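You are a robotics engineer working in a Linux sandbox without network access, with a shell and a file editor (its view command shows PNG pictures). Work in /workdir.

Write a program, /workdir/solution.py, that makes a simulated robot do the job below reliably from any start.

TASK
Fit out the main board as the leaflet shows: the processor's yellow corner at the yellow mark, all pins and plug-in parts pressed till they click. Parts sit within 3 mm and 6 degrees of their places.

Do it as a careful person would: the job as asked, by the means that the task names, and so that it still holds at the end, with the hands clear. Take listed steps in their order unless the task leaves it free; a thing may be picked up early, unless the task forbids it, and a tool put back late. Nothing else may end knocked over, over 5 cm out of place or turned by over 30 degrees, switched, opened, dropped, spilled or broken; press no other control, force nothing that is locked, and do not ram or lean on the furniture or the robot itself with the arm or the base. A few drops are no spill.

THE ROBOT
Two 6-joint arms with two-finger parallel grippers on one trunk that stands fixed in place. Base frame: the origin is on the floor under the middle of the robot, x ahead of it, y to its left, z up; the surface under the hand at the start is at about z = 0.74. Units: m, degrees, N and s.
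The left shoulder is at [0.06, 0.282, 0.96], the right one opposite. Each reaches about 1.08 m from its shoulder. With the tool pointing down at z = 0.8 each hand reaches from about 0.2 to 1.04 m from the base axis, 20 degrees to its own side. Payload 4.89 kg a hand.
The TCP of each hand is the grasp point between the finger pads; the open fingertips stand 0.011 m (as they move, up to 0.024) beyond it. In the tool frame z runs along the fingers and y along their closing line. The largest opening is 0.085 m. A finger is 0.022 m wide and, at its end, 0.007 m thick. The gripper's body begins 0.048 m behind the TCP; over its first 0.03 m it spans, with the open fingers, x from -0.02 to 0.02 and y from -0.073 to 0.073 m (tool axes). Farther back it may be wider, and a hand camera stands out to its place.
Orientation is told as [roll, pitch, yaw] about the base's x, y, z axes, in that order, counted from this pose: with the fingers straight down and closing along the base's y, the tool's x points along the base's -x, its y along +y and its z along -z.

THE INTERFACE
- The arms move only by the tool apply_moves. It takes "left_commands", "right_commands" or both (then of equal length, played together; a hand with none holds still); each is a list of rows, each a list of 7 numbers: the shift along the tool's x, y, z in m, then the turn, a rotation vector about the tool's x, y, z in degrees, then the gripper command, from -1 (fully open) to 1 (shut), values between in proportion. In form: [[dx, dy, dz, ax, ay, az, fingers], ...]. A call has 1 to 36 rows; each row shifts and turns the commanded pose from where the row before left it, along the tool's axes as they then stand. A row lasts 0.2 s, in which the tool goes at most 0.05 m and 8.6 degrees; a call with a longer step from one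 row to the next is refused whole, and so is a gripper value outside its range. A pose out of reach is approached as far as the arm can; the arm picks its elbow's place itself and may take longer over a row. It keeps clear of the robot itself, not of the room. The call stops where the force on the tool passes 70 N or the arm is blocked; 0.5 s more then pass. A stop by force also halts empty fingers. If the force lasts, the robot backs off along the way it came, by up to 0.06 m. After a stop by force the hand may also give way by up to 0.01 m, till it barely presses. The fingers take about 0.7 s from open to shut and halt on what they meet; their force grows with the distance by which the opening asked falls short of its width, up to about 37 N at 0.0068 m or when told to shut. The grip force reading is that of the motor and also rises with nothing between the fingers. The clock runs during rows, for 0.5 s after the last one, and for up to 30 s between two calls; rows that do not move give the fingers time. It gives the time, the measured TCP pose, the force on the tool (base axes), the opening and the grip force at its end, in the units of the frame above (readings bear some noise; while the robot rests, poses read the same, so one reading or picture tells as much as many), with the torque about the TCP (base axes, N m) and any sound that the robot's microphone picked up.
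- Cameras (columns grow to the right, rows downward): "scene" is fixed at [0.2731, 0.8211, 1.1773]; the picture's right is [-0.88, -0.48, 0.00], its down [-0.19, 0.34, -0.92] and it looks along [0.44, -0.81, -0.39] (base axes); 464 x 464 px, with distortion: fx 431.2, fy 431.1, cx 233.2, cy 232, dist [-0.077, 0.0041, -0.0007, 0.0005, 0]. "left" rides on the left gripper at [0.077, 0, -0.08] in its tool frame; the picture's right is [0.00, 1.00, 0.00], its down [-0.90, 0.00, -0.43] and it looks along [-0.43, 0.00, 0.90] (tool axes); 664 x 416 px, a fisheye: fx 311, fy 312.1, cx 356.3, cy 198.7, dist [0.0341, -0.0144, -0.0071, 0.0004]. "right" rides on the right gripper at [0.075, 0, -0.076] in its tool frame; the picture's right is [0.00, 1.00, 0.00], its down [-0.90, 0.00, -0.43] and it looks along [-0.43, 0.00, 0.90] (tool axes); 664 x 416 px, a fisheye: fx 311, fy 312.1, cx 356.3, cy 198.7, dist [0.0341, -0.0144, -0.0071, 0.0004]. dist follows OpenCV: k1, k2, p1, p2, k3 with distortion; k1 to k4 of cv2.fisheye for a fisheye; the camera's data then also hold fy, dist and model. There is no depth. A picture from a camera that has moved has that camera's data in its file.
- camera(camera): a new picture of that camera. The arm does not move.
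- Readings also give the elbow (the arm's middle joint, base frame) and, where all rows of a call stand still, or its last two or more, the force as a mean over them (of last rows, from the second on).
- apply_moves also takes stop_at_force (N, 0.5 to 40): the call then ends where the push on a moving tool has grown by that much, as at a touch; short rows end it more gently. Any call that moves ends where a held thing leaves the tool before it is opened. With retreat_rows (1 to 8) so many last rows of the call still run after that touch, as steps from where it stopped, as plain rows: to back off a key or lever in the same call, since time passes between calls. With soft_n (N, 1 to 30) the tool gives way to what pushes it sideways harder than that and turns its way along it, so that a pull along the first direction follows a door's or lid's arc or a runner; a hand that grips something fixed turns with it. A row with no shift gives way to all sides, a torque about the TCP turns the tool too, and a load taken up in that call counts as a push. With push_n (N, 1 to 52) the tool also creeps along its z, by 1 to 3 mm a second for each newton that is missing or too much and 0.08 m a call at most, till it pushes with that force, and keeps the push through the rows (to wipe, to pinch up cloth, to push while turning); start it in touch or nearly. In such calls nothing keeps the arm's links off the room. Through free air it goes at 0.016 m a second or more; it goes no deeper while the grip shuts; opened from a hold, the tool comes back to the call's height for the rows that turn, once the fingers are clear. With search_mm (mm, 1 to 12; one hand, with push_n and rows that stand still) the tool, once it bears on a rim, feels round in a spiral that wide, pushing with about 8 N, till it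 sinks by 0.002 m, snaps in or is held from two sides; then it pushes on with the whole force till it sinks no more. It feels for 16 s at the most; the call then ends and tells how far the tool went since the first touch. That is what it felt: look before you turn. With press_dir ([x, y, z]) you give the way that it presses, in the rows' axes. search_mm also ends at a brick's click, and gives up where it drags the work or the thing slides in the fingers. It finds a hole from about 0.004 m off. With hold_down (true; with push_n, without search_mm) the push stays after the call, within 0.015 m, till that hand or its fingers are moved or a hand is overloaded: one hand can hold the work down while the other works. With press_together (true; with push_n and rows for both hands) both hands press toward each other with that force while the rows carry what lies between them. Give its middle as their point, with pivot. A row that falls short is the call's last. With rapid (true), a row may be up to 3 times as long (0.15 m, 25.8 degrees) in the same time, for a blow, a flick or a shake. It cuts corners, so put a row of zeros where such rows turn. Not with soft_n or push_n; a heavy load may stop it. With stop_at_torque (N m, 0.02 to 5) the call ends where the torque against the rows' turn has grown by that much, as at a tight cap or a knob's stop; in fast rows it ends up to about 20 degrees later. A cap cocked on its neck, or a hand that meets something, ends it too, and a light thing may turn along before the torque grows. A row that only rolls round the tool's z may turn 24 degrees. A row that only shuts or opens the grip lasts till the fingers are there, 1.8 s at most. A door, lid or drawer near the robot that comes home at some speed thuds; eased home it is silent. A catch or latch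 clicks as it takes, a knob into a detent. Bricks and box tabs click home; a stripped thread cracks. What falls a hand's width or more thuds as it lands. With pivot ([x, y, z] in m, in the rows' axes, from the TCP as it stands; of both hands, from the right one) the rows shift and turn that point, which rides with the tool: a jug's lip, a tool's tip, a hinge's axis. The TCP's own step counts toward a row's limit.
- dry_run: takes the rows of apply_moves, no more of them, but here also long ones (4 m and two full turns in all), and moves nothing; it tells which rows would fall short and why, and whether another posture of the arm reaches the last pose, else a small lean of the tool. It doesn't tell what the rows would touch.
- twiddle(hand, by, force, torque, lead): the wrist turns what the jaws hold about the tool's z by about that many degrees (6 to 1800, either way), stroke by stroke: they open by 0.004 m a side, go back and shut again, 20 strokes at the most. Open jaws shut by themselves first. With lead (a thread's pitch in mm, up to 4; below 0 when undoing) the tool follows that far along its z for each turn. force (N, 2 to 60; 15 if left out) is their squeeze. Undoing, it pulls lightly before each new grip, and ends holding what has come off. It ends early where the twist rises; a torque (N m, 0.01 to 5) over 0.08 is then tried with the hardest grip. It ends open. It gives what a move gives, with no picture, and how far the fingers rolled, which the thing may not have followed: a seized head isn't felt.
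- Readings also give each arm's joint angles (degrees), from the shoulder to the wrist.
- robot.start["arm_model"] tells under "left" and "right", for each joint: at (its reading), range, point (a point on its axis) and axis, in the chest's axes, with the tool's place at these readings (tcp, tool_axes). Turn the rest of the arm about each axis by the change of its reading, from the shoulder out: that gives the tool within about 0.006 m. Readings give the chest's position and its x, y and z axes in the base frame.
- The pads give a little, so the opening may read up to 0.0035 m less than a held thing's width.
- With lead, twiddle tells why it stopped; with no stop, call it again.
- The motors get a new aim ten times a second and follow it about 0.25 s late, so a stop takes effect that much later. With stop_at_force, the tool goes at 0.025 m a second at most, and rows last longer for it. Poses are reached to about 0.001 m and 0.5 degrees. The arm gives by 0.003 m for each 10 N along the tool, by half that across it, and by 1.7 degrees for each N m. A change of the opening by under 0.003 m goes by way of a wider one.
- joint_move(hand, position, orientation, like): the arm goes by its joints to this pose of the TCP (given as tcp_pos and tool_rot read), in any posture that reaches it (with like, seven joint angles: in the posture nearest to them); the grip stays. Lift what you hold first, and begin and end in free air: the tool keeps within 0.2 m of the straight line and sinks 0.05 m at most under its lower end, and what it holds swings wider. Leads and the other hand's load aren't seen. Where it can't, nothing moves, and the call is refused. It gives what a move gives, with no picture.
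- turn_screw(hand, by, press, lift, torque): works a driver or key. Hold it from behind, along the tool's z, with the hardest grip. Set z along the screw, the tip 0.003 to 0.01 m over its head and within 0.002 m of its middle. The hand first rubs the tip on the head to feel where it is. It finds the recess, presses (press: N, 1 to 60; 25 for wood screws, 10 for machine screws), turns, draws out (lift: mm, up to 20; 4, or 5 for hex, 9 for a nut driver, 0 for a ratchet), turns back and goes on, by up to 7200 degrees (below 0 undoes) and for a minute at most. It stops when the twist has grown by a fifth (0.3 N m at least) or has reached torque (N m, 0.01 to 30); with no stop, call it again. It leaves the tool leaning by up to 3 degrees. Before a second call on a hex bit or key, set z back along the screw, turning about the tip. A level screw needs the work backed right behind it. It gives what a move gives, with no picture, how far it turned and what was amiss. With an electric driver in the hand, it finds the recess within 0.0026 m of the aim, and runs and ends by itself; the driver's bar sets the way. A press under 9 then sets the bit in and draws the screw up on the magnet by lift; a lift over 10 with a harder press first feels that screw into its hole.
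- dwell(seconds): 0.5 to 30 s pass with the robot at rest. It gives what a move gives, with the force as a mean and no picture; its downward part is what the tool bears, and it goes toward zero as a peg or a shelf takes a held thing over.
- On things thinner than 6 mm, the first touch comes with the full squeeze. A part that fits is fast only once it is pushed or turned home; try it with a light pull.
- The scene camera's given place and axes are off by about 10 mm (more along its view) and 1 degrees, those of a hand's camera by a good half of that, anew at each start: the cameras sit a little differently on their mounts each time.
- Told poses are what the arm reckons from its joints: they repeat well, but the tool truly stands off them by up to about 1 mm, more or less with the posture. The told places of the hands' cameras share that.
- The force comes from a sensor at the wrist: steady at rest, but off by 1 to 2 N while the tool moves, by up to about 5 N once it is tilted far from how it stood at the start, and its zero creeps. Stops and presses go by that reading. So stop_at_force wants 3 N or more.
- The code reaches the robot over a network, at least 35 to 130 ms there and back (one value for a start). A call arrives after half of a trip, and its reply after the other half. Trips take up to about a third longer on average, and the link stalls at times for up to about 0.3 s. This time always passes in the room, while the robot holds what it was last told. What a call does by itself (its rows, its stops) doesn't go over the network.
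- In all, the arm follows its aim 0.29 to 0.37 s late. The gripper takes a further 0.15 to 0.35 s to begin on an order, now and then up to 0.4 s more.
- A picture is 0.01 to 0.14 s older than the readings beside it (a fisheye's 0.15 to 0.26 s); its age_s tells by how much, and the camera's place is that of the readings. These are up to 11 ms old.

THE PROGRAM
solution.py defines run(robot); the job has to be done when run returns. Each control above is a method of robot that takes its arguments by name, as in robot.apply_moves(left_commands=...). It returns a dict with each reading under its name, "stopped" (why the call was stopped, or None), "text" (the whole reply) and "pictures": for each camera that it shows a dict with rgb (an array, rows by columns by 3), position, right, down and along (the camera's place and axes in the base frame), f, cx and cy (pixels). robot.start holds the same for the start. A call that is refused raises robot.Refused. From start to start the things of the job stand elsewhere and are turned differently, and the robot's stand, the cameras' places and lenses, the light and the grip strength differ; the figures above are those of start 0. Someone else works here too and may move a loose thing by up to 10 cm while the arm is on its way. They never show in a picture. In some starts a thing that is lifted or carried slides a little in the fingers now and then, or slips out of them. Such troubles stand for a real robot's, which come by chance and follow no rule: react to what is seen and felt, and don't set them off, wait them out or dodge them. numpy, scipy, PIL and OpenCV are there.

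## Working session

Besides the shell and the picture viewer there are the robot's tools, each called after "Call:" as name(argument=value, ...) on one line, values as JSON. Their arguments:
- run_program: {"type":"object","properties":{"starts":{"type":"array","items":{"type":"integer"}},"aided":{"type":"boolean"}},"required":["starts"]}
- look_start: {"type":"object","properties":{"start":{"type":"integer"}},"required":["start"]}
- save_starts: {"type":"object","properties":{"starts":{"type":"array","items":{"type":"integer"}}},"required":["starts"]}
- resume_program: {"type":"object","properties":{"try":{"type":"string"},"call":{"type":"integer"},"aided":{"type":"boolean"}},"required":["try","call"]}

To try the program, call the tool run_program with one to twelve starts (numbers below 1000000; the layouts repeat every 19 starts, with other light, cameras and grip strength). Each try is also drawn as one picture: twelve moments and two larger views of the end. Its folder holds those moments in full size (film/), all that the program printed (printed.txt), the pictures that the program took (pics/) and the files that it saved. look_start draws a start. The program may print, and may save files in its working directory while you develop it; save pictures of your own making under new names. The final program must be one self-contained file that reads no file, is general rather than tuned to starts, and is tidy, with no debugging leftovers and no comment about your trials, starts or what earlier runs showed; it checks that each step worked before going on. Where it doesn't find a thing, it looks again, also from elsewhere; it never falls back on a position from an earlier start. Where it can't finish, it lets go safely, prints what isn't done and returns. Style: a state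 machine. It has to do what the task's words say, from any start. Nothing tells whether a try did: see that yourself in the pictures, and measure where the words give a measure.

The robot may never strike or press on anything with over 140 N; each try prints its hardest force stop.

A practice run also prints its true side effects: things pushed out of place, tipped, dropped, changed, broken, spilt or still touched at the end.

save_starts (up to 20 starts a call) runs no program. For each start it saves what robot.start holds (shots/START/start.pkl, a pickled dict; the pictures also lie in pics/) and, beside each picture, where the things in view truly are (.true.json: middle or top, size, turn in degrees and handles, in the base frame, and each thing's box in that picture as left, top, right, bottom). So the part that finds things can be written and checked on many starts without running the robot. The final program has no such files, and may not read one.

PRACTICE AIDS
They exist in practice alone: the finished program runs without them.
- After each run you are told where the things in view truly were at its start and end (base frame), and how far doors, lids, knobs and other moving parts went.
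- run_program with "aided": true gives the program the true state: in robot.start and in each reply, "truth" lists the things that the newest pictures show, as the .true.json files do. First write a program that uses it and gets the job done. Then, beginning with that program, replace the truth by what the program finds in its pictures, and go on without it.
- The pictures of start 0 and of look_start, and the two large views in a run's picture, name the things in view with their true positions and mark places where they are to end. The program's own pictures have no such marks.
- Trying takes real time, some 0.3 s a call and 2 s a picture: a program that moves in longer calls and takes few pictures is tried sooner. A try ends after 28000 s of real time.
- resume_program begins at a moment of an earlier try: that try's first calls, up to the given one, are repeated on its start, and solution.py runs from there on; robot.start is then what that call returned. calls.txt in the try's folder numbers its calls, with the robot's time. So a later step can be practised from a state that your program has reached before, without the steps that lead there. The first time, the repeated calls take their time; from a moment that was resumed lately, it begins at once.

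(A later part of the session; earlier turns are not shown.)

```bash
cd /workdir && cat src/c_vision.py
```

```text
# ---------------------------------------------------------------- pictures

OPPONENT = np.array([[0.2, 0.2, 0.2], [0.8, -0.8, 0.0], [0.4, 0.4, -0.8]], np.float32)


class Lens:
    """A hand's fisheye camera: its intrinsics and its pose in the tool frame."""

    def __init__(self, picture, tool):
        self.focus = np.array([picture["f"], picture["fy"]])
        self.centre = np.array([picture["cx"], picture["cy"]])
        self.bend = [float(k) for k in picture["dist"]]
        self.size = np.array(picture["rgb"].shape[1::-1])
        self.told = inverse(tool) @ frame(picture["position"], picture["along"], picture["down"])
        self.mount = self.told.copy()
        self.balance = np.ones(3)

    def pixels(self, points):
        radius = np.hypot(points[..., 0], points[..., 1]) + 1e-12
        angle = np.arctan2(radius, points[..., 2])
        scale = angle * self.stretch(angle) / radius
        return np.stack([points[..., k] * scale * float(self.focus[k]) + float(self.centre[k]) for k in (0, 1)], -1)

    def stretch(self, angle):
        square = np.minimum(angle, 1.4) ** 2
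        return 1 + square * (self.bend[0] + square * (self.bend[1] + square * (self.bend[2] + square * self.bend[3])))

    def rays(self, pixels):
        flat = (pixels - self.centre) / self.focus
        bent = angle = np.hypot(flat[..., 0], flat[..., 1]) + 1e-12
        for _ in range(5):
            angle = bent / self.stretch(angle)
        return np.concatenate([flat * (np.sin(angle) / bent)[..., None], np.cos(angle)[..., None]], -1)

    def shows(self, pixels, margin=3):
        return np.all((pixels > margin) & (pixels < self.size - 1 - margin), -1) \
            & (np.linalg.norm((pixels - self.centre) / self.focus, axis=-1) < 1.06)


def sample(image, pixels):
    rows = pixels.reshape(-1, 2).astype(np.float32)
    padded = np.resize(rows, (-(-max(len(rows), 1) // 1024), 1024, 2))
    values = cv2.remap(image, padded, None, cv2.INTER_LINEAR, borderMode=cv2.BORDER_REPLICATE)
    return values.reshape((-1,) + image.shape[2:])[:len(rows)].reshape(pixels.shape[:-1] + image.shape[2:])


class View:
    """A picture with the pose and the opening of the hand that took it."""

    def __init__(self, rgb, lens, tool, opening, others=()):
        self.rgb, self.lens, self.tool, self.opening, self.others = rgb, lens, tool, opening, list(others)

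    @property
    def place(self):
        return self.tool @ self.lens.mount

    @property
    def eye(self):
        return self.place[:3, 3]

    @property
    def hands(self):
        return [(hand_shape(self.opening), self.tool)] + self.others

    def pixels(self, points):
        return self.lens.pixels(apply(inverse(self.place), points))

    def rays(self, pixels):
        return self.lens.rays(pixels) @ self.place[:3, :3].T

    def opponent(self):
        smooth = cv2.GaussianBlur(self.rgb.astype(np.float32), (0, 0), 0.6)
        return cv2.transform(smooth, (OPPONENT * self.lens.balance).astype(np.float32))


def trace(scene, eye, rays):
    """What the rays meet in a list of (shape, pose): depth, index in the list (or -1), colour and normal."""
    depth, which = np.full(len(rays), np.inf), np.full(len(rays), -1)
    colour, normal = np.full(len(rays), COLOUR_INDEX["any"]), np.zeros((len(rays), 3))
    for index, (shape, T) in enumerate(scene):
        to_middle = apply(T, shape.middle) - eye
        near = np.nonzero(to_middle @ to_middle - np.maximum(rays @ to_middle, 0) ** 2 < shape.radius ** 2)[0]
        if len(near):
            reach, owner, facing = shape.cast(apply(inverse(T), eye), rays[near] @ T[:3, :3])
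            nearer = reach < depth[near]
            near = near[nearer]
            depth[near], which[near] = reach[nearer], index
            colour[near], normal[near] = shape.colours[owner[nearer]], facing[nearer] @ T[:3, :3].T
    return depth, which, colour, normal


class Edges:
    """The visible edges of a shape in one view, each point with the steps in colour found across it."""

    def __init__(self, view, shape, T, around, reach):
        eye = view.eye
        points, along = shape.outline_from(apply(inverse(T), eye))
        points, along = apply(T, points), along @ T[:3, :3].T
        pixels = view.pixels(points)
        run = view.pixels(points + along * 1e-4) - pixels
        distance = np.linalg.norm(points - eye, axis=1)
        extent = np.linalg.norm(run, axis=1) * 1e4
        keep = view.lens.shows(pixels) & (extent * distance > 0.3 * view.lens.focus[0])
        points, pixels, distance, extent = points[keep], pixels[keep], distance[keep], extent[keep]
        across = unit(run[keep])[:, ::-1] * (1, -1)

        offsets = np.array([-1.6, -0.45, 0.45, 1.6])[:, None, None]
        found = trace([(shape, T)] + around, eye, view.rays(pixels + offsets * across).reshape(-1, 3))
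        depth, which, colour, normal = [a.reshape((4, len(points)) + a.shape[1:]) for a in found]
        colour = COLOURS[colour]
        own = (which == 0) & (np.abs(depth - distance) < 0.02 * distance)
        hidden = np.any(depth < distance * 0.97, 0) | np.any((which > 0) & (depth < distance - 0.5 * MM), 0)
        contrast = (colour[2] - colour[1]) @ OPPONENT.T
        pale = np.minimum(colour[1], colour[2]).min(1) > 100
        strong = (np.linalg.norm(contrast, axis=1) > 28) & ~pale
        crease = (np.sum(normal[1] * normal[2], 1) < 0.7) | ~(own[1] & own[2])
        plain = np.all(colour[0] == colour[1], 1) & np.all(colour[3] == colour[2], 1)
        keep = (own[1] | own[2]) & ~hidden & (strong | crease)
        inner = own[1] & own[2] & np.all(colour[1] == colour[2], 1)
        weight = np.where(inner, 0.3, 1.0) * np.where(plain, 1.0, 0.3) * np.minimum(1, extent * shape.step / 3)

        self.view = view
        self.points = apply(inverse(T), points[keep])
        self.pixels, self.across, self.weight = pixels[keep], across[keep], weight[keep]
        self.find_steps(unit(contrast[keep]), strong[keep], reach)

    def find_steps(self, contrast, strong, reach):
        offsets = np.arange(-reach - 1, reach + 1.01, 0.5)
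        line = self.pixels[:, None] + offsets[:, None] * self.across[:, None]
        side = self.across[:, None, ::-1] * (1, -1)
        image = self.view.opponent()
        profile = (sample(image, line - side) + sample(image, line) + sample(image, line + side)) / 3
        slope = profile[:, 2:] - profile[:, :-2]
        size, signed = np.linalg.norm(slope, axis=2), np.einsum("nkc,nc->nk", slope, contrast)
        size = np.where(strong[:, None], np.where(signed > 0, np.sqrt(size * np.abs(signed)), 0), size)
        before, here, after = size[:, :-2], size[:, 1:-1], size[:, 2:]
        peak = (here > before) & (here >= after)
        exact = offsets[2:-2] + 0.25 * (after - before) / np.maximum(2 * here - before - after, 1e-6)
        best = np.argsort(-here * peak, axis=1)[:, :4]
        height = np.take_along_axis(here * peak, best, 1)
        self.steps = np.clip(np.take_along_axis(exact, best, 1), -reach - 1, reach + 1)
        self.trust = height ** 2 / (height ** 2 + 4.0 ** 2 + (0.4 * height[:, :1]) ** 2)

    def pull(self, T, spread):
        """For the shape at T: its points, how each moves in the picture, its miss in pixels, and its match."""
        points = apply(T, self.points)
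        nudged = self.view.pixels(points + np.vstack([np.zeros(3), np.eye(3) * 1e-5])[:, None])
        slope = np.sum((nudged[1:] - nudged[0]) * self.across, -1).T / 1e-5
        miss = self.steps - np.sum((nudged[0] - self.pixels) * self.across, 1)[:, None]
        match = self.trust * np.exp(-0.5 * (miss / spread) ** 2)
        return points, slope, np.sum(miss * match ** 2, 1) / (np.sum(match ** 2, 1) + 1e-12), match.max(1)

    def equations(self, T, spread, centre):
        """Normal equations for a twist of the shape about centre."""
        points, slope, miss, match = self.pull(T, spread)
        rows = np.hstack([slope, np.cross(points - centre, slope)])
        weighted = rows * (self.weight * match / (match + 0.3) / spread ** 2)[:, None]
        return weighted.T @ rows, weighted.T @ miss

    def score(self, T):
        return np.array([np.sum(self.weight * self.pull(T, 0.9)[3]), np.sum(self.weight)])


def spreads(reach):
    return np.geomspace(max(reach / 2, 0.9), max(reach / 6, 0.6), 5)


class Fit:
    """A shape moved from a first guess till its edges lie on those in the views.

    slack holds how far the guess may be off, in mm along and in degrees about the three axes.
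    The score is the share of the edges that were found where they should be.
    """

    def __init__(self, shape, guess, views, slack, around=(), reaches=(6, 3, 2), centre=None, axes=np.eye(3)):
        self.pose = guess
        self.centre = apply(guess, shape.middle) if centre is None else centre
        self.basis = np.kron(np.eye(2), axes) * np.r_[np.array(slack[:3]) * MM, np.radians(slack[3:])]
        moved = np.zeros(6)
        for reach in reaches:
            self.edges = [Edges(view, shape, self.pose, [*around, *(hand for hand in view.hands if hand[0] is not shape)],
                                reach) for view in views]
            for spread in spreads(reach):
                matrix, vector = self.equations(spread, self.centre + self.basis[:3] @ moved)
                self.doubt = np.linalg.inv(self.basis.T @ matrix @ self.basis + np.eye(6))
                moved += self.doubt @ (self.basis.T @ vector - moved)
                self.pose = twisted(guess, self.basis @ moved, self.centre)
        self.matched, self.seen = sum(e.score(self.pose) for e in self.edges)
        self.score = self.matched / (self.seen + 5)

    def equations(self, spread, centre):
        terms = [e.equations(self.pose, spread, centre) for e in self.edges]
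        return [0.3 * sum(column) for column in zip(*terms)]


def skew(v):
    return np.cross(np.eye(3), v)


def twist_between(A, B, centre):
    """The twist about centre that takes A to B."""
    step = B @ inverse(A)
    return np.r_[apply(step, centre) - centre, rotation_vector(step)]


def rough_mount(lens, views):
    """Sets the lens on its mount by the dark faces of the open fingers, which stand out in a blend of pictures."""
    mixed = copy.copy(views[0])
    mixed.rgb, mixed.others = np.sort([v.rgb for v in views], axis=0)[-3:].mean(0), []
    light = cv2.GaussianBlur(np.log(mixed.rgb.mean(2) + 10).astype(np.float32), (0, 0), 1.5)
    half, tip = mixed.opening / MM / 2, finger_reach(mixed.opening) / MM
    pairs = [((-9, y, tip - z), (-13.5, y, tip - z)) for y in (-half, half) for z in range(6, 36, 4)] \
        + [((x, y, tip - 2), (x, y, tip + 2.5)) for y in (-half, half) for x in range(-6, 7, 2)] \
        + [((9, y, tip - z), (9, y * (1 + 4 / half), tip - z + 1.5)) for y in (-half, half) for z in range(6, 36, 6)]
    seen = apply(inverse(lens.told), np.array(pairs) * MM)
    offsets = np.mgrid[-15:15.1:1.0, -15:15.1:1.0, -32:32.1:2.0].reshape(3, -1).T * MM
    dark, bright = sample(light, lens.pixels(seen - offsets[:, None, None])).transpose(2, 0, 1)
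    lens.mount = lens.told @ pose(offsets[np.minimum(bright - dark, 0.6).mean(1).argmax()])
    fingers = Fit(hand_shape(mixed.opening), mixed.tool, [mixed], (2, 2, 3, 0.3, 0.3, 0.3), reaches=(4, 3, 2),
                  centre=mixed.eye)
    lens.mount = inverse(fingers.pose) @ mixed.place
    return fingers.score


def fine_mount(lens, views, board):
    """Sets the lens on its mount so that the fingers and the board agree in all views; gives the board's pose."""
    play = np.diag(np.r_[[0.3 * MM] * 3, np.radians([0.05] * 3)] ** 2)
    for reaches in ((8, 4, 2), (3, 2)):
        centre = board[:3, 3]
        known = np.r_[[10 * MM] * 3, np.radians([0.5] * 3), [0.3 * MM + 0.01] * 3, np.radians([0.05, 0.05, 5])] ** -2
        matrix, vector = np.diag(known), np.zeros(12)
        vector[:6] = known[:6] * twist_between(lens.mount, lens.told, np.zeros(3))
        vector[9:11] = known[9:11] * np.cross(board[:3, 2], Z)[:2]
        for view in views:
            R, tcp = view.tool[:3, :3], view.tool[:3, 3]
            sightings = [(Fit(hand_shape(view.opening), view.tool, [view], (1, 1, 1, 0.3, 0.3, 0.3), reaches=reaches[1:],
                              centre=tcp), view.tool, tcp, 0),
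                         (Fit(BOARD, board, [view], (3, 3, 3, 0.6, 0.6, 1), reaches=reaches), board, centre, 1)]
            for found, expected, about, on_board in sightings:
                if found.score > 0.3:
                    H, g = found.equations(0.6, about)
                    g = g + H @ twist_between(expected, found.pose, about)
                    soften = np.linalg.inv(np.eye(6) + H @ play * (1 if on_board else 0.2))
                    J = np.hstack([-np.block([[R, -skew(about - tcp) @ R], [0 * R, R]]), on_board * np.eye(6)])
                    matrix, vector = matrix + J.T @ soften @ H @ J, vector + J.T @ soften @ g
        change = np.linalg.solve(matrix, vector)
        lens.mount = twisted(lens.mount, change[:6], np.zeros(3))
        board = twisted(board, change[6:], centre)
    return board
```

```bash
cd /workdir && cat src/d_finding.py
```

```text
# ---------------------------------------------------------------- what stands where

class Relief:
    """The height of everything in a list of (shape, pose), on a grid over the bench."""

    CELL, CORNER, SIZE = 1.5 * MM, np.array([0.15, -0.75]), np.array([800, 1100])

    def __init__(self, scene):
        self.maps = {0: np.full(self.SIZE, TABLE_Z, np.float32)}
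        for shape, T in scene:
            for solid, planes in zip(shape.solids, shape.planes):
                corners = apply(T, solid.corners())
                if corners[:, 2].max() > TABLE_Z + MM:
                    normals = planes[:, :3] @ T[:3, :3].T
                    self.raise_to(corners, normals, planes[:, 3] + normals @ T[:3, 3])

    def raise_to(self, corners, normals, offsets):
        (i0, j0), (i1, j1) = self.cells(corners.min(0) - self.CELL), self.cells(corners.max(0) + self.CELL)
        x, y = self.CORNER[0] + np.arange(i0, i1 + 1) * self.CELL, self.CORNER[1] + np.arange(j0, j1 + 1) * self.CELL
        offsets = offsets + 0.4 * self.CELL * np.hypot(normals[:, 0], normals[:, 1])
        slack = offsets[:, None, None] - normals[:, 0, None, None] * x[:, None] - normals[:, 1, None, None] * y
        rising = normals[:, 2] > 1e-4
        top = np.minimum((slack[rising] / normals[rising, 2, None, None]).min(0), corners[:, 2].max())
        inside = np.all(slack[~rising] >= normals[~rising, 2, None, None] * top - 1e-6, 0)
        patch = self.maps[0][i0:i1 + 1, j0:j1 + 1]
        patch[inside] = np.maximum(patch, top)[inside]

    def cells(self, points):
        index = np.clip(np.rint((points[..., :2] - self.CORNER) / self.CELL).astype(int), 0, self.SIZE - 1)
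        return index[..., 0], index[..., 1]

    def height(self, points, margin=0):
        """The highest thing within margin cells of each point; with a margin below zero, the lowest."""
        if margin not in self.maps:
            kernel = cv2.getStructuringElement(cv2.MORPH_ELLIPSE if 0 < margin < 8 else cv2.MORPH_RECT,
                                               (2 * abs(margin) + 1,) * 2)
            self.maps[margin] = (cv2.dilate if margin > 0 else cv2.erode)(self.maps[0], kernel)
        return self.maps[margin][self.cells(points)]

    def headroom(self, poses, points, margin):
        """For each pose: how far the lowest of its points is above whatever is under it."""
        moved = carried(poses, points)
        return np.min(moved[..., 2] - self.height(moved, margin), -1)


# ---------------------------------------------------------------- finding things by their colours

TONE_AXES = np.array([[1 / 3, 1 / 3, 1 / 3], [1, -1, 0], [0.5, 0.5, -1]], np.float32)
TONE_LOW, TONE_STEP, TONE_COUNT = np.array([2.3, -1.0, -0.9]), np.array([0.11, 0.04, 0.04]), np.array([30, 60, 64])


def tones(rgb):
    """Brightness and two measures of hue, on which a change of light acts as a shift."""
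    return np.log(rgb + np.float32(10)) @ TONE_AXES.T


def likelihood_table():
    """The log likelihood of each tone, for each colour of the palette."""
    grid = TONE_LOW + np.indices(TONE_COUNT).reshape(3, -1).T * TONE_STEP
    rows = []
    for name, colour in zip(PALETTE, COLOURS):
        brighter, darker = SHADING.get(name, (0.25, 0.45))
        miss, hue = grid - tones(colour), tones(colour)[1:]
        noise = 0.02 + 2.0 / np.exp(grid[:, 0])
        along, across = noise + 0.2 * np.linalg.norm(hue), noise + 0.05 * np.linalg.norm(hue)
        way = unit(hue + 1e-6)
        squares = (miss[:, 0] / np.where(miss[:, 0] > 0, brighter, darker)) ** 2 \
            + (miss[:, 1:] @ way / along) ** 2 + (miss[:, 1:] @ (way[::-1] * (1, -1)) / across) ** 2
        rows.append(np.log(np.exp(-squares / 2) * (name != "any") / ((brighter + darker) * along * across) + 1.0))
    return np.array(rows, np.float32)


LIKELIHOOD = likelihood_table()
YAWS = turn(Z, np.arange(0, 360, 5))
SURE, FAIR, FAINT = 0.55, 0.42, 0.28
ANY, TABLE = COLOUR_INDEX["any"], COLOUR_INDEX["table"]


class Evidence:
    """Tells for a view how much better a colour explains a pixel than the things already known do."""

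    STRIDE = 3

    def __init__(self, view, scene):
        self.view, self.camera = view, inverse(view.place)
        width, height = view.lens.size // self.STRIDE * self.STRIDE
        grid = np.dstack(np.meshgrid(np.arange(1.0, width, self.STRIDE), np.arange(1.0, height, self.STRIDE)))
        self.depth = np.where(view.lens.shows(grid), np.inf, 0)
        self.colour = np.full(self.depth.shape, ANY, np.uint8)
        self.rays = view.rays(grid).reshape(-1, 3)
        self.paint(view.hands)
        self.open = cv2.erode(np.isinf(self.depth).astype(np.uint8), np.ones((5, 5))) > 0
        self.paint(scene)
        rgb = cv2.GaussianBlur(view.rgb[:height, :width].astype(np.float32), (0, 0), 0.7)
        known = self.open & (self.colour != ANY)
        self.gain = self.balance(rgb[1::self.STRIDE, 1::self.STRIDE][known], COLOURS[self.colour[known]])
        level = np.clip(np.rint((tones(rgb / self.gain) - TONE_LOW) / TONE_STEP), 0, TONE_COUNT - 1).astype(np.int32)
        self.tone = np.ravel_multi_index(tuple(level.transpose(2, 0, 1)), TONE_COUNT).astype(np.int32)
        self.explain([])

    @staticmethod
    def balance(seen, expected):
        """The gain of each channel, from the pixels that have about the expected hue."""
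        ratio = np.vstack([np.log((seen + 10) / (expected + 10)), np.zeros(3)])
        gain = np.zeros(3)
        for width in (0.25, 0.12, 0.08):
            miss = np.linalg.norm((ratio - gain) @ TONE_AXES.T / (5, 1, 1), axis=1)
            gain = np.median(ratio[miss <= max(width, miss.min())], 0)
        return np.exp(gain).astype(np.float32)

    def paint(self, scene):
        depth, _, colour, _ = [a.reshape(self.depth.shape + a.shape[1:]) for a in trace(scene, self.view.eye, self.rays)]
        nearer = depth < self.depth
        self.depth[nearer], self.colour[nearer] = depth[nearer], colour[nearer]

    def enlarged(self, image):
        return np.repeat(np.repeat(image, self.STRIDE, 0), self.STRIDE, 1)

    def explain(self, scene):
        """Counts these things among the known ones."""
        self.paint(scene)
        kernel = np.ones((3, 3))
        nearby = (self.colour, cv2.erode(self.colour, kernel), cv2.dilate(self.colour, kernel))
        self.known = np.max([LIKELIHOOD[self.enlarged(colour), self.tone] for colour in nearby], 0).clip(1.5)
        self.most = np.where(cv2.dilate((self.colour == ANY).astype(np.uint8), kernel), 0.3, 3.0).astype(np.float32)
        self.front = np.where(self.open, self.depth + 4 * MM, 0).astype(np.float32)

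    def weigh(self, seen, colours):
        """For points in the camera's frame: the evidence for their colours, and whether they are in plain view."""
        pixel = np.clip(np.rint(self.view.lens.pixels(seen)).astype(np.int32), 0, self.view.lens.size - 4)
        fine = pixel[..., 1], pixel[..., 0]
        coarse = fine[0] // self.STRIDE, fine[1] // self.STRIDE
        gain = np.clip(LIKELIHOOD[colours, self.tone[fine]] - self.known[fine], -2.5, self.most[coarse])
        return gain - 0.3, np.einsum("...k,...k", seen, seen) < self.front[coarse] ** 2

    def shows(self, point):
        return self.weigh(apply(self.camera, point + 10 * MM * Z), ANY)[1]


def support(evidence, kind, poses, count):
    """For each pose of a shape: the evidence summed over its surface in view, and the size of that surface."""
    points, normals, colours = [column[:count] for column in kind.skin]
    total, area = 0.0, 1e-9
    for one in evidence:
        local = (one.camera @ poses).astype(np.float32)
        eye = -np.einsum("nij,ni->nj", local[:, :3, :3], local[:, :3, 3]) - kind.shape.middle
        facing = np.maximum(unit(eye) @ normals.T, 0) * np.minimum(0.25 / np.linalg.norm(eye, axis=1), 1.5)[:, None]
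        gain, visible = one.weigh(carried(local, points), colours)
        total = total + np.sum(facing * np.where(visible, gain, -0.1), 1)
        area = area + np.sum(facing * visible, 1)
    return total / len(points), area / len(points)


def likely_places(kind, evidence, relief, centre, reach, count):
    """The places near centre where the colours of a shape stand out most."""
    shape = kind.shape
    step = max(3 * MM, shape.radius / 8)
    axes = [np.arange(middle - half, middle + half, step) for middle, half in zip(centre, reach)]
    grid = np.stack(np.meshgrid(*axes, [0.0], indexing="ij"), -1)[:, :, 0]
    grid[..., 2] = relief.height(grid, -6) + min(np.ptp(shape.corners, axis=0).min() * 0.7, 0.02)
    share = np.bincount(kind.skin[2], kind.skin[1][:, 2] ** 2 if kind.flat else None) / len(kind.skin[2])
    main = np.nonzero(share > 0.4 * share.max())[0]
    total, views = np.zeros(grid.shape[:2]), np.full(grid.shape[:2], 0.5)
    for one in evidence:
        gain, visible = one.weigh(apply(one.camera, grid).astype(np.float32), main[:, None, None])
        gain = np.maximum(gain, -0.6) * share[main, None, None]
        total, views = total + (gain.max(0) if shape.radius < 0.07 else np.maximum(gain, 0).sum(0)) * visible, views + visible
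    shaded = relief.height(grid, 8) > relief.height(grid, -6) + 12 * MM
    total = cv2.GaussianBlur(np.maximum(total, 0) / views * (1 - 0.6 * shaded), (0, 0), 0.3 * shape.radius / step)
    width = int(shape.radius / step / 3) * 2 + 3
    peaks = (total == cv2.dilate(total, np.ones((width, width)))) & (total > 0.02)
    return grid[peaks][np.argsort(-total[peaks])[:count]]


def settled(shape, poses, relief):
    """The poses, lifted where they would sink into what they lie on."""
    poses[:, 2, 3] -= np.minimum(relief.headroom(poses, shape.tips, -6) + MM, 0)
    return poses


def climb(kind, poses, evidence, relief):
    """Improves each pose by trying random steps from it."""
    shape, flat, count, tries = kind.shape, kind.flat, len(poses), 28
    scale = np.r_[np.array([1, 1, 0 if flat else 0.8]) * (0.002 + shape.radius / 10), np.radians([8 * (not flat)] * 2 + [9])]
    for size, detail in zip(np.geomspace(1, 0.15, 12), np.geomspace(120, 400, 12).astype(int)):
        steps = RANDOM.normal(size=(count, tries, 6)) * scale * size * (RANDOM.random((count, tries, 6)) < 0.6)
        steps[:, 0] = 0
        tried = np.tile(np.eye(4), (count, tries, 1, 1))
        tried[..., :3, :3] = Rotation.from_rotvec(steps[..., 3:].reshape(-1, 3)).as_matrix().reshape(count, tries, 3, 3) \
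            @ poses[:, None, :3, :3]
        tried[..., :3, 3] = carried(poses, shape.middle[None]) + steps[..., :3] - tried[..., :3, :3] @ shape.middle
        tried = tried.reshape(-1, 4, 4) if flat else settled(shape, tried.reshape(-1, 4, 4), relief)
        scores = support(evidence, kind, tried, detail)[0].reshape(count, tries)
        poses = tried.reshape(count, tries, 4, 4)[np.arange(count), scores.argmax(1)]
    return poses


def distinct(kind, poses, scores, degrees, count):
    """The best of some poses, leaving out those that are turned much like a better one."""
    chosen = []
    while len(chosen) < count and np.isfinite(scores).any():
        chosen.append(poses[scores.argmax()])
        scores = np.where(kind.turn_between(chosen[-1], poses) > degrees, scores, -np.inf)
    return np.array(chosen)


def best_placed(evidence, point, count=4):
    """The views that show a point from nearest by."""
    showing = [one for one in evidence if one.shows(point)]
    return sorted(showing, key=lambda one: np.linalg.norm(one.view.eye - point))[:count]


class Sighting:
    """A pose of a thing, fitted to its edges and weighed by its colours."""

    def __init__(self, kind, guess, evidence, scene):
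        slack = (5, 5, 0.2, 0.1, 0.1, 3) if kind.flat else (3, 3, 3, 8, 8, 8)
        fit = Fit(kind.shape, guess, [one.view for one in evidence], slack, scene, (8, 4, 2) if kind.flat else (5, 3, 2))
        total, area = support(evidence, kind, fit.pose[None], 1500)
        self.pose, self.score = fit.pose, fit.score
        self.merit = fit.score + 0.1 * np.clip(total[0] / area[0], -2, 1.5) - 0.25 * kind.odd(fit.pose)


def best_sighting(kind, guesses, evidence, scene):
    """The best of the poses that some guesses lead to; rows of fins are also tried one place along."""
    views = [one.view for one in evidence]
    if not kind.flat:
        guesses = [Fit(kind.bulk, guess, views, (4, 4, 3, 6, 6, 10), scene, (9, 5)).pose for guess in guesses] \
            + guesses[:1]
    best = max((Sighting(kind, guess, evidence, scene) for guess in guesses), key=lambda s: s.merit)
    for slip in kind.slips if best.score > 0.15 else []:
        while (moved := Sighting(kind, best.pose @ slip, evidence, scene)).merit > best.merit + 0.005:
            best = moved
    if kind.pivot is not None and 0.1 < best.score < SURE:
        pivot = pose(apply(best.pose, kind.pivot * MM))
        level = frame(pivot[:3, 3], X, Z) @ shift(*-kind.pivot)
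        best = max([best] + [Sighting(kind, pivot @ yaw @ inverse(pivot) @ level, evidence, scene) for yaw in YAWS[::4]],
                   key=lambda s: s.merit)
    return best


def guesses_at(kind, rests, place, evidence, relief):
    """The distinct poses near a place that suit the colours best."""
    shape = kind.shape
    poses = np.repeat([yaw @ rest for rest in rests for yaw in YAWS], 24 if kind.flat else 12 // len(rests), 0)
    offsets = RANDOM.normal(size=(len(poses), 3)) * min(shape.radius * 0.22, 0.02) * (1, 1, 0)
    poses[:, :3, 3] = place + offsets - poses[:, :3, :3] @ shape.middle
    poses[:, 2, 3] -= relief.headroom(poses, shape.tips, -6)
    totals = support(evidence, kind, poses, 240 if kind.flat else 120)[0]
    poses = climb(kind, distinct(kind, poses, totals, min(50, 100 / len(kind.twins) + 10), 7), evidence, relief)
    totals = support(evidence, kind, poses, 1500)[0]
    return list(distinct(kind, poses, np.where(totals > max(0.6 * totals.max(), 0), totals, -np.inf), 12, 4))


def search(kind, evidence, scene, centre, reach, expected=()):
    """The best sighting of a thing within reach of centre, or None; the expected poses are tried first."""
    relief = Relief([] if kind.flat else scene)
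    sightings = []
    for guess in expected:
        near = best_placed(evidence, guess[:3, 3])
        if near:
            sightings.append(Sighting(kind, guess, near, scene))
            if sightings[-1].merit > SURE - 0.2:
                return sightings[-1]
    places = likely_places(kind, evidence, relief, centre, reach, 10)
    trials = [(kind.rests[0], place) for place in [*places[:4], *places[:1], *places[4:]]] \
        + [(rests, place) for rests in kind.rests[1:] for place in places[:2]]
    for count, (rests, place) in enumerate(trials):
        if any(sighting.merit > SURE - 0.03 * count for sighting in sightings if sighting.merit > FAIR):
            break
        near = best_placed(evidence, place)
        guesses = guesses_at(kind, rests, place, near, relief) if near else []
        if guesses:
            sightings.append(best_sighting(kind, guesses, near, scene))
    return max(sightings, key=lambda s: s.merit, default=None)


def find_mat(views):
    """Roughly where the blue mat is: in the rectangle that holds most blue and least bare bench."""
    step = 4
    grid = np.mgrid[300:1200:step, -600:700:step, 0:1][..., 0].transpose(1, 2, 0) * MM + TABLE_Z * Z
    votes = np.zeros(grid.shape[:2])
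    for view in views:
        pixels = view.pixels(grid)
        shown = view.lens.shows(pixels)
        tone = tones(sample(cv2.blur(view.rgb, (3, 3)), pixels))
        tone -= np.median(tone[shown & (tone[..., 0] > np.percentile(tone[shown, 0], 80))], 0) - tones(COLOURS[TABLE])
        blue = np.linalg.norm((tone - tones(COLOURS[COLOUR_INDEX["blue mat"]]))[..., 1:], axis=2) < 0.17
        votes += shown * (blue - 0.3 * (tone[..., 0] > tones(COLOURS[TABLE])[0] - 0.25))
    votes = cv2.blur(votes, (640 // step, 334 // step), borderType=cv2.BORDER_CONSTANT)
    return pose(grid.reshape(-1, 3)[votes.argmax()])


def find_leaflet(views, room):
    """The pose of the leaflet: the one at which its border stands out brightest from what is round it."""
    foot = [((-7, y, 0), (2, y, 4)) for y in range(-200, 201, 10)]
    sides = [((z * np.tan(np.radians(30)), side * 215, z), (z * np.tan(np.radians(30)), side * 206, z))
             for side in (-1, 1) for z in range(5, 120, 7)]
    poses = np.array([room @ shift(x, y) @ turn(Z, yaw) for x in range(100, 200, 4) for y in range(-100, 101, 5)
                      for yaw in np.arange(-9, 9.1, 1.5)])
    points, votes = carried(poses, np.array(foot + sides).reshape(-1, 3) * MM).astype(np.float32), 0
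    for view in views:
        pixels = view.pixels(points)
        outer, inner = sample(tones(cv2.blur(view.rgb, (3, 3)))[..., 0], pixels).reshape(len(poses), -1, 2).T
        pale = inner > np.log(np.percentile(view.rgb, 90)) - 0.25
        votes = votes + np.sum(np.clip(inner - outer, -0.2, 0.25) * pale * view.lens.shows(pixels[:, 1::2]).T, 0)
    return poses[votes.argmax()]
```

```bash
cd /workdir && cat src/e_arms.py
```

```text
# ---------------------------------------------------------------- the arms

WIDEST, EMPTY = 0.085, 0.7 * MM
SHOULDER, TRUNK_RADIUS = np.array([0.06, -0.42, 0.96]), 0.15
UPPER_ARM, FOREARM, WRIST_OFFSET, WRIST_LINK, TOOL_LENGTH = 0.425, 0.392, 0.134, 0.1, 0.242
JOINT_RANGES = np.array([(-60, 100), (-40, 85), (12, 158), (-60, 267), (14, 166), (-172, 172)])
ROW_SHIFT, ROW_TURN, MOST_ROWS = 0.045, 8.3, 36


class Setback(Exception):
    """A step did not go as planned."""


class Slipped(Setback):
    """A part has left the fingers."""


def hand_points(millimetres):
    """Points that fence in a gripper with this opening: close-set ones on the fingers, and wide-set ones behind."""
    opening = millimetres * MM
    solids, border = hand_shape(opening).solids, finger_reach(opening) - 30 * MM
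    clouds = []
    for step, chosen in ((3 * MM, solids[:3] + solids[8:11]), (9 * MM, solids)):
        points = [np.vstack([s.corners(), s.edges(step)[:, 0], s.skin(1.3 * step)[0]]) for s in chosen]
        clouds.append(np.vstack([p[np.argsort(-np.abs(p).sum(1))] for p in points]))
    fingers, body = clouds[0][clouds[0][:, 2] > border], clouds[1][(clouds[1][:, 2] <= border) & (clouds[1][:, 2] > -0.17)]
    return thinned(fingers, 3 * MM).astype(np.float32), thinned(body, 10 * MM).astype(np.float32)


class Hand:
    """One arm with its gripper and its camera, as last read."""

    def __init__(self, name, start):
        self.name = name
        self.side = 1 if name == "left" else -1
        self.mirror = np.array([1, -self.side, 1])
        self.home = pose((0.42, 0.5 * self.side, 1.0)) @ DOWN
        self.read(start)
        self.lens = Lens(start["pictures"][name], self.pose)
        self.asked, self.load = WIDEST, None

    def read(self, reply):
        tilt = Rotation.from_euler("xyz", reply[self.name + "_tool_rot"], degrees=True).as_matrix()
        self.pose = pose(reply[self.name + "_tcp_pos"], tilt @ DOWN[:3, :3])
        self.opening = round(float(np.clip(reply[self.name + "_opening"], 0, WIDEST)), 4)

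    def joints(self, tools):
        """The joint angles for tool poses; NaN where they are out of reach."""
        tool_x, tool_z, place = [tools[..., :3, column] * self.mirror for column in (0, 2, 3)]
        wrist = place - TOOL_LENGTH * tool_z - SHOULDER
        with np.errstate(invalid="ignore"):
            swing = np.arctan2(wrist[..., 1], wrist[..., 0]) \
                - np.arcsin(WRIST_OFFSET / np.hypot(wrist[..., 0], wrist[..., 1]))
            ahead = np.stack([np.cos(swing), np.sin(swing), 0 * swing], -1)
            across = np.cross(Z, ahead)
            strut = unit(np.cross(tool_z, across))
            heel = wrist - WRIST_LINK * strut
            far, high = dot(heel, ahead), heel[..., 2]
            bend = np.arccos((far ** 2 + high ** 2 - UPPER_ARM ** 2 - FOREARM ** 2) / (2 * UPPER_ARM * FOREARM))
            lean = np.arctan2(far, high) - np.arctan2(FOREARM * np.sin(bend), UPPER_ARM + FOREARM * np.cos(bend))
            return np.degrees(np.stack([
                swing, lean, bend, lean + bend + np.arctan2(strut[..., 2], dot(strut, ahead)),
                np.arccos(dot(tool_z, across)), np.arctan2(dot(np.cross(-strut, tool_x), tool_z), dot(-strut, tool_x))], -1))

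    def posture(self, joints):
        """For joint angles: the tool's pose, and the centres and radii of balls that fill the arm."""
        swing, lean, bend, nod, flex, roll = np.moveaxis(np.radians(joints)[..., None], -2, 0)
        ahead = np.cos(swing) * X + np.sin(swing) * Y
        across = np.cross(Z, ahead)
        elbow = SHOULDER + UPPER_ARM * (np.sin(lean) * ahead + np.cos(lean) * Z)
        heel = elbow + FOREARM * (np.sin(lean + bend) * ahead + np.cos(lean + bend) * Z) + WRIST_OFFSET * across
        strut = np.cos(nod - lean - bend) * ahead + np.sin(nod - lean - bend) * Z
        tool_z = np.cos(flex) * across + np.sin(flex) * np.cross(across, strut)
        tool_x = -np.cos(roll) * strut - np.sin(roll) * np.cross(tool_z, strut)
        wrist = heel + WRIST_LINK * strut
        place = wrist + TOOL_LENGTH * tool_z
        limbs = [(SHOULDER + WRIST_OFFSET * across, elbow + WRIST_OFFSET * across, 0.065, 6),
                 (elbow, heel - WRIST_OFFSET * across, 0.055, 8),
                 (heel - 0.15 * across, heel, 0.054, 4), (heel - 0.02 * strut, wrist, 0.054, 3),
                 (wrist - 0.02 * tool_z, place - 0.125 * tool_z, 0.048, 4)]
        centres = [(a + (b - a) * share) * self.mirror for a, b, _, count in limbs for share in np.linspace(0, 1, count)]
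        tool_x, tool_z, place = tool_x * self.mirror, tool_z * self.mirror, place * self.mirror
        return frame(place, tool_z, np.cross(tool_z, tool_x)), np.stack(centres, -2), \
            np.concatenate([[radius] * count for _, _, radius, count in limbs])

    def arm(self, tools):
        return self.posture(self.joints(tools))[1:]

    def balls(self, tools):
        """The centres and radii of balls that fill the arm, the gripper and its load."""
        half, tip = max(self.opening, self.asked) / MM / 2, finger_reach(self.opening) / MM
        own = [(0, 0, -80, 48), (79, 0, -93, 26), (55, 0, -115, 22), (-43, 0, -102, 29)] \
            + [(0, side * (half + out), tip - back, radius) for side in (-1, 1) for out, back, radius in ((14, 48, 27), (5, 14, 18))]
        own = np.array(own) * MM
        if self.load:
            own = np.vstack([own, np.r_[apply(self.load.local, self.load.shape.middle), self.load.shape.radius]])
        centres, radii = self.arm(tools)
        return np.concatenate([centres, carried(tools, own[:, :3])], -2), np.r_[radii, own[:, 3]]

    def outline(self):
        """Points that roughly fence in the gripper and its load, in the tool frame."""
        points = [p for opening in (self.opening, self.asked) for p in hand_points(round(opening / MM))]
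        if self.load:
            points.append(apply(self.load.local, self.load.shape.cloud))
        points = np.vstack(points)
        return thinned(points[np.argsort(-points[:, 2])], 14 * MM)

    def leeway(self, tools):
        """How many degrees the joint nearest to its limit has left; below zero the pose is out of reach."""
        joints = self.joints(tools)
        left = np.minimum(joints - JOINT_RANGES[:, 0], JOINT_RANGES[:, 1] - joints).min(-1)
        ends = carried(tools, np.array([(0, 0, -TOOL_LENGTH), (0, 0, 0), (0.06, 0, -0.09)]))
        return np.where(np.hypot(ends[..., 0], ends[..., 1]).min(-1) > TRUNK_RADIUS + 0.06, np.nan_to_num(left, nan=-99), -99)


def gap_between(one, other):
    """The least distance between two sets of balls."""
    (A, a), (B, b) = one, other
    squares = dot(A, A)[..., None] + dot(B, B)[..., None, :] - 2 * A @ B.swapaxes(-1, -2)
    return np.nan_to_num(np.min(np.sqrt(np.abs(squares)) - a[:, None] - b, (-1, -2)), nan=-1)


def divided(poses, step):
    """The same way with poses put in between, so that no step is too long."""
    way = [poses[0]]
    for A, B in zip(poses, poses[1:]):
        count = max(1, int(np.ceil(max(distance_between(A, B) / step, angle_between(A, B) / ROW_TURN))))
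        way += [blend(A, B, (k + 1) / count) for k in range(count)]
    return way


class Rig:
    """The robot's controls, in terms of poses in the base frame."""

    def __init__(self, robot):
        self.robot = robot
        self.hands = [Hand(name, robot.start) for name in ("left", "right")]
        self.clicked = False

    def other(self, hand):
        return self.hands[hand is self.hands[0]]

    def play(self, hand, way, rest=1, step=ROW_SHIFT, **options):
        """Moves a hand through a list of poses and rests for some rows; gives why it stopped, if it did."""
        way = divided([hand.pose, *way], step)
        steps = [inverse(A) @ B for A, B in zip(way, way[1:])] + [np.eye(4)] * rest
        fingers = float(np.clip(1 - 2 * hand.asked / WIDEST, -1, 1))
        rows = [[*map(float, T[:3, 3]), *map(float, np.degrees(rotation_vector(T))), fingers] for T in steps]
        opening, stopped = hand.opening, None
        for first in range(0, len(rows), MOST_ROWS):
            stopped = self.send(hand, rows[first:first + MOST_ROWS], **options)
            if stopped:
                break
        if hand.load and hand.opening < opening - 0.5 * MM:
            self.send(hand, [[0.0] * 6 + [fingers]] * 4)
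        for one in self.hands:
            if one.load and one.opening < EMPTY:
                raise Slipped(f"the {one.load.kind.name} slipped out of the fingers")
        return stopped

    def send(self, hand, rows, **options):
        try:
            reply = self.robot.apply_moves(**{hand.name + "_commands": rows}, **options)
        except self.robot.Refused as refusal:
            raise Setback(f"a move was refused: {refusal}") from None
        for one in self.hands:
            one.read(reply)
        for sound in re.findall(r"\b(snap|click|pop)", " ".join(re.findall(r"heard:.*", reply["text"]))):
            self.clicked = sound != "pop"
        return reply["stopped"]

    def move(self, hand, way, rest=1, step=ROW_SHIFT):
        """A move through free air, which has to arrive."""
        stopped = self.play(hand, way, rest, step)
        if stopped or distance_between(hand.pose, way[-1]) > 0.012 or angle_between(hand.pose, way[-1]) > 4:
            raise Setback(f"the {hand.name} hand fell short: {stopped}")

    def feel(self, hand, way, force, step=0.005):
        """A move that ends at a touch; gives by how much it fell short."""
        self.play(hand, way, step=step, stop_at_force=force)
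        return distance_between(hand.pose, way[-1])

    def push(self, hand, direction, force, rows, **options):
        along = [float(share) for share in direction @ hand.pose[:3, :3]]
        self.play(hand, [], rows, push_n=force, press_dir=along, **options)

    def open_to(self, hand, opening):
        hand.asked = min(opening, WIDEST)
        self.play(hand, [], rest=3)

    def picture(self, hand):
        other = self.other(hand)
        rgb = self.robot.camera(camera=hand.name)["pictures"][hand.name]["rgb"]
        return View(rgb, hand.lens, hand.pose, hand.opening, [(hand_shape(other.opening), other.pose)])
```

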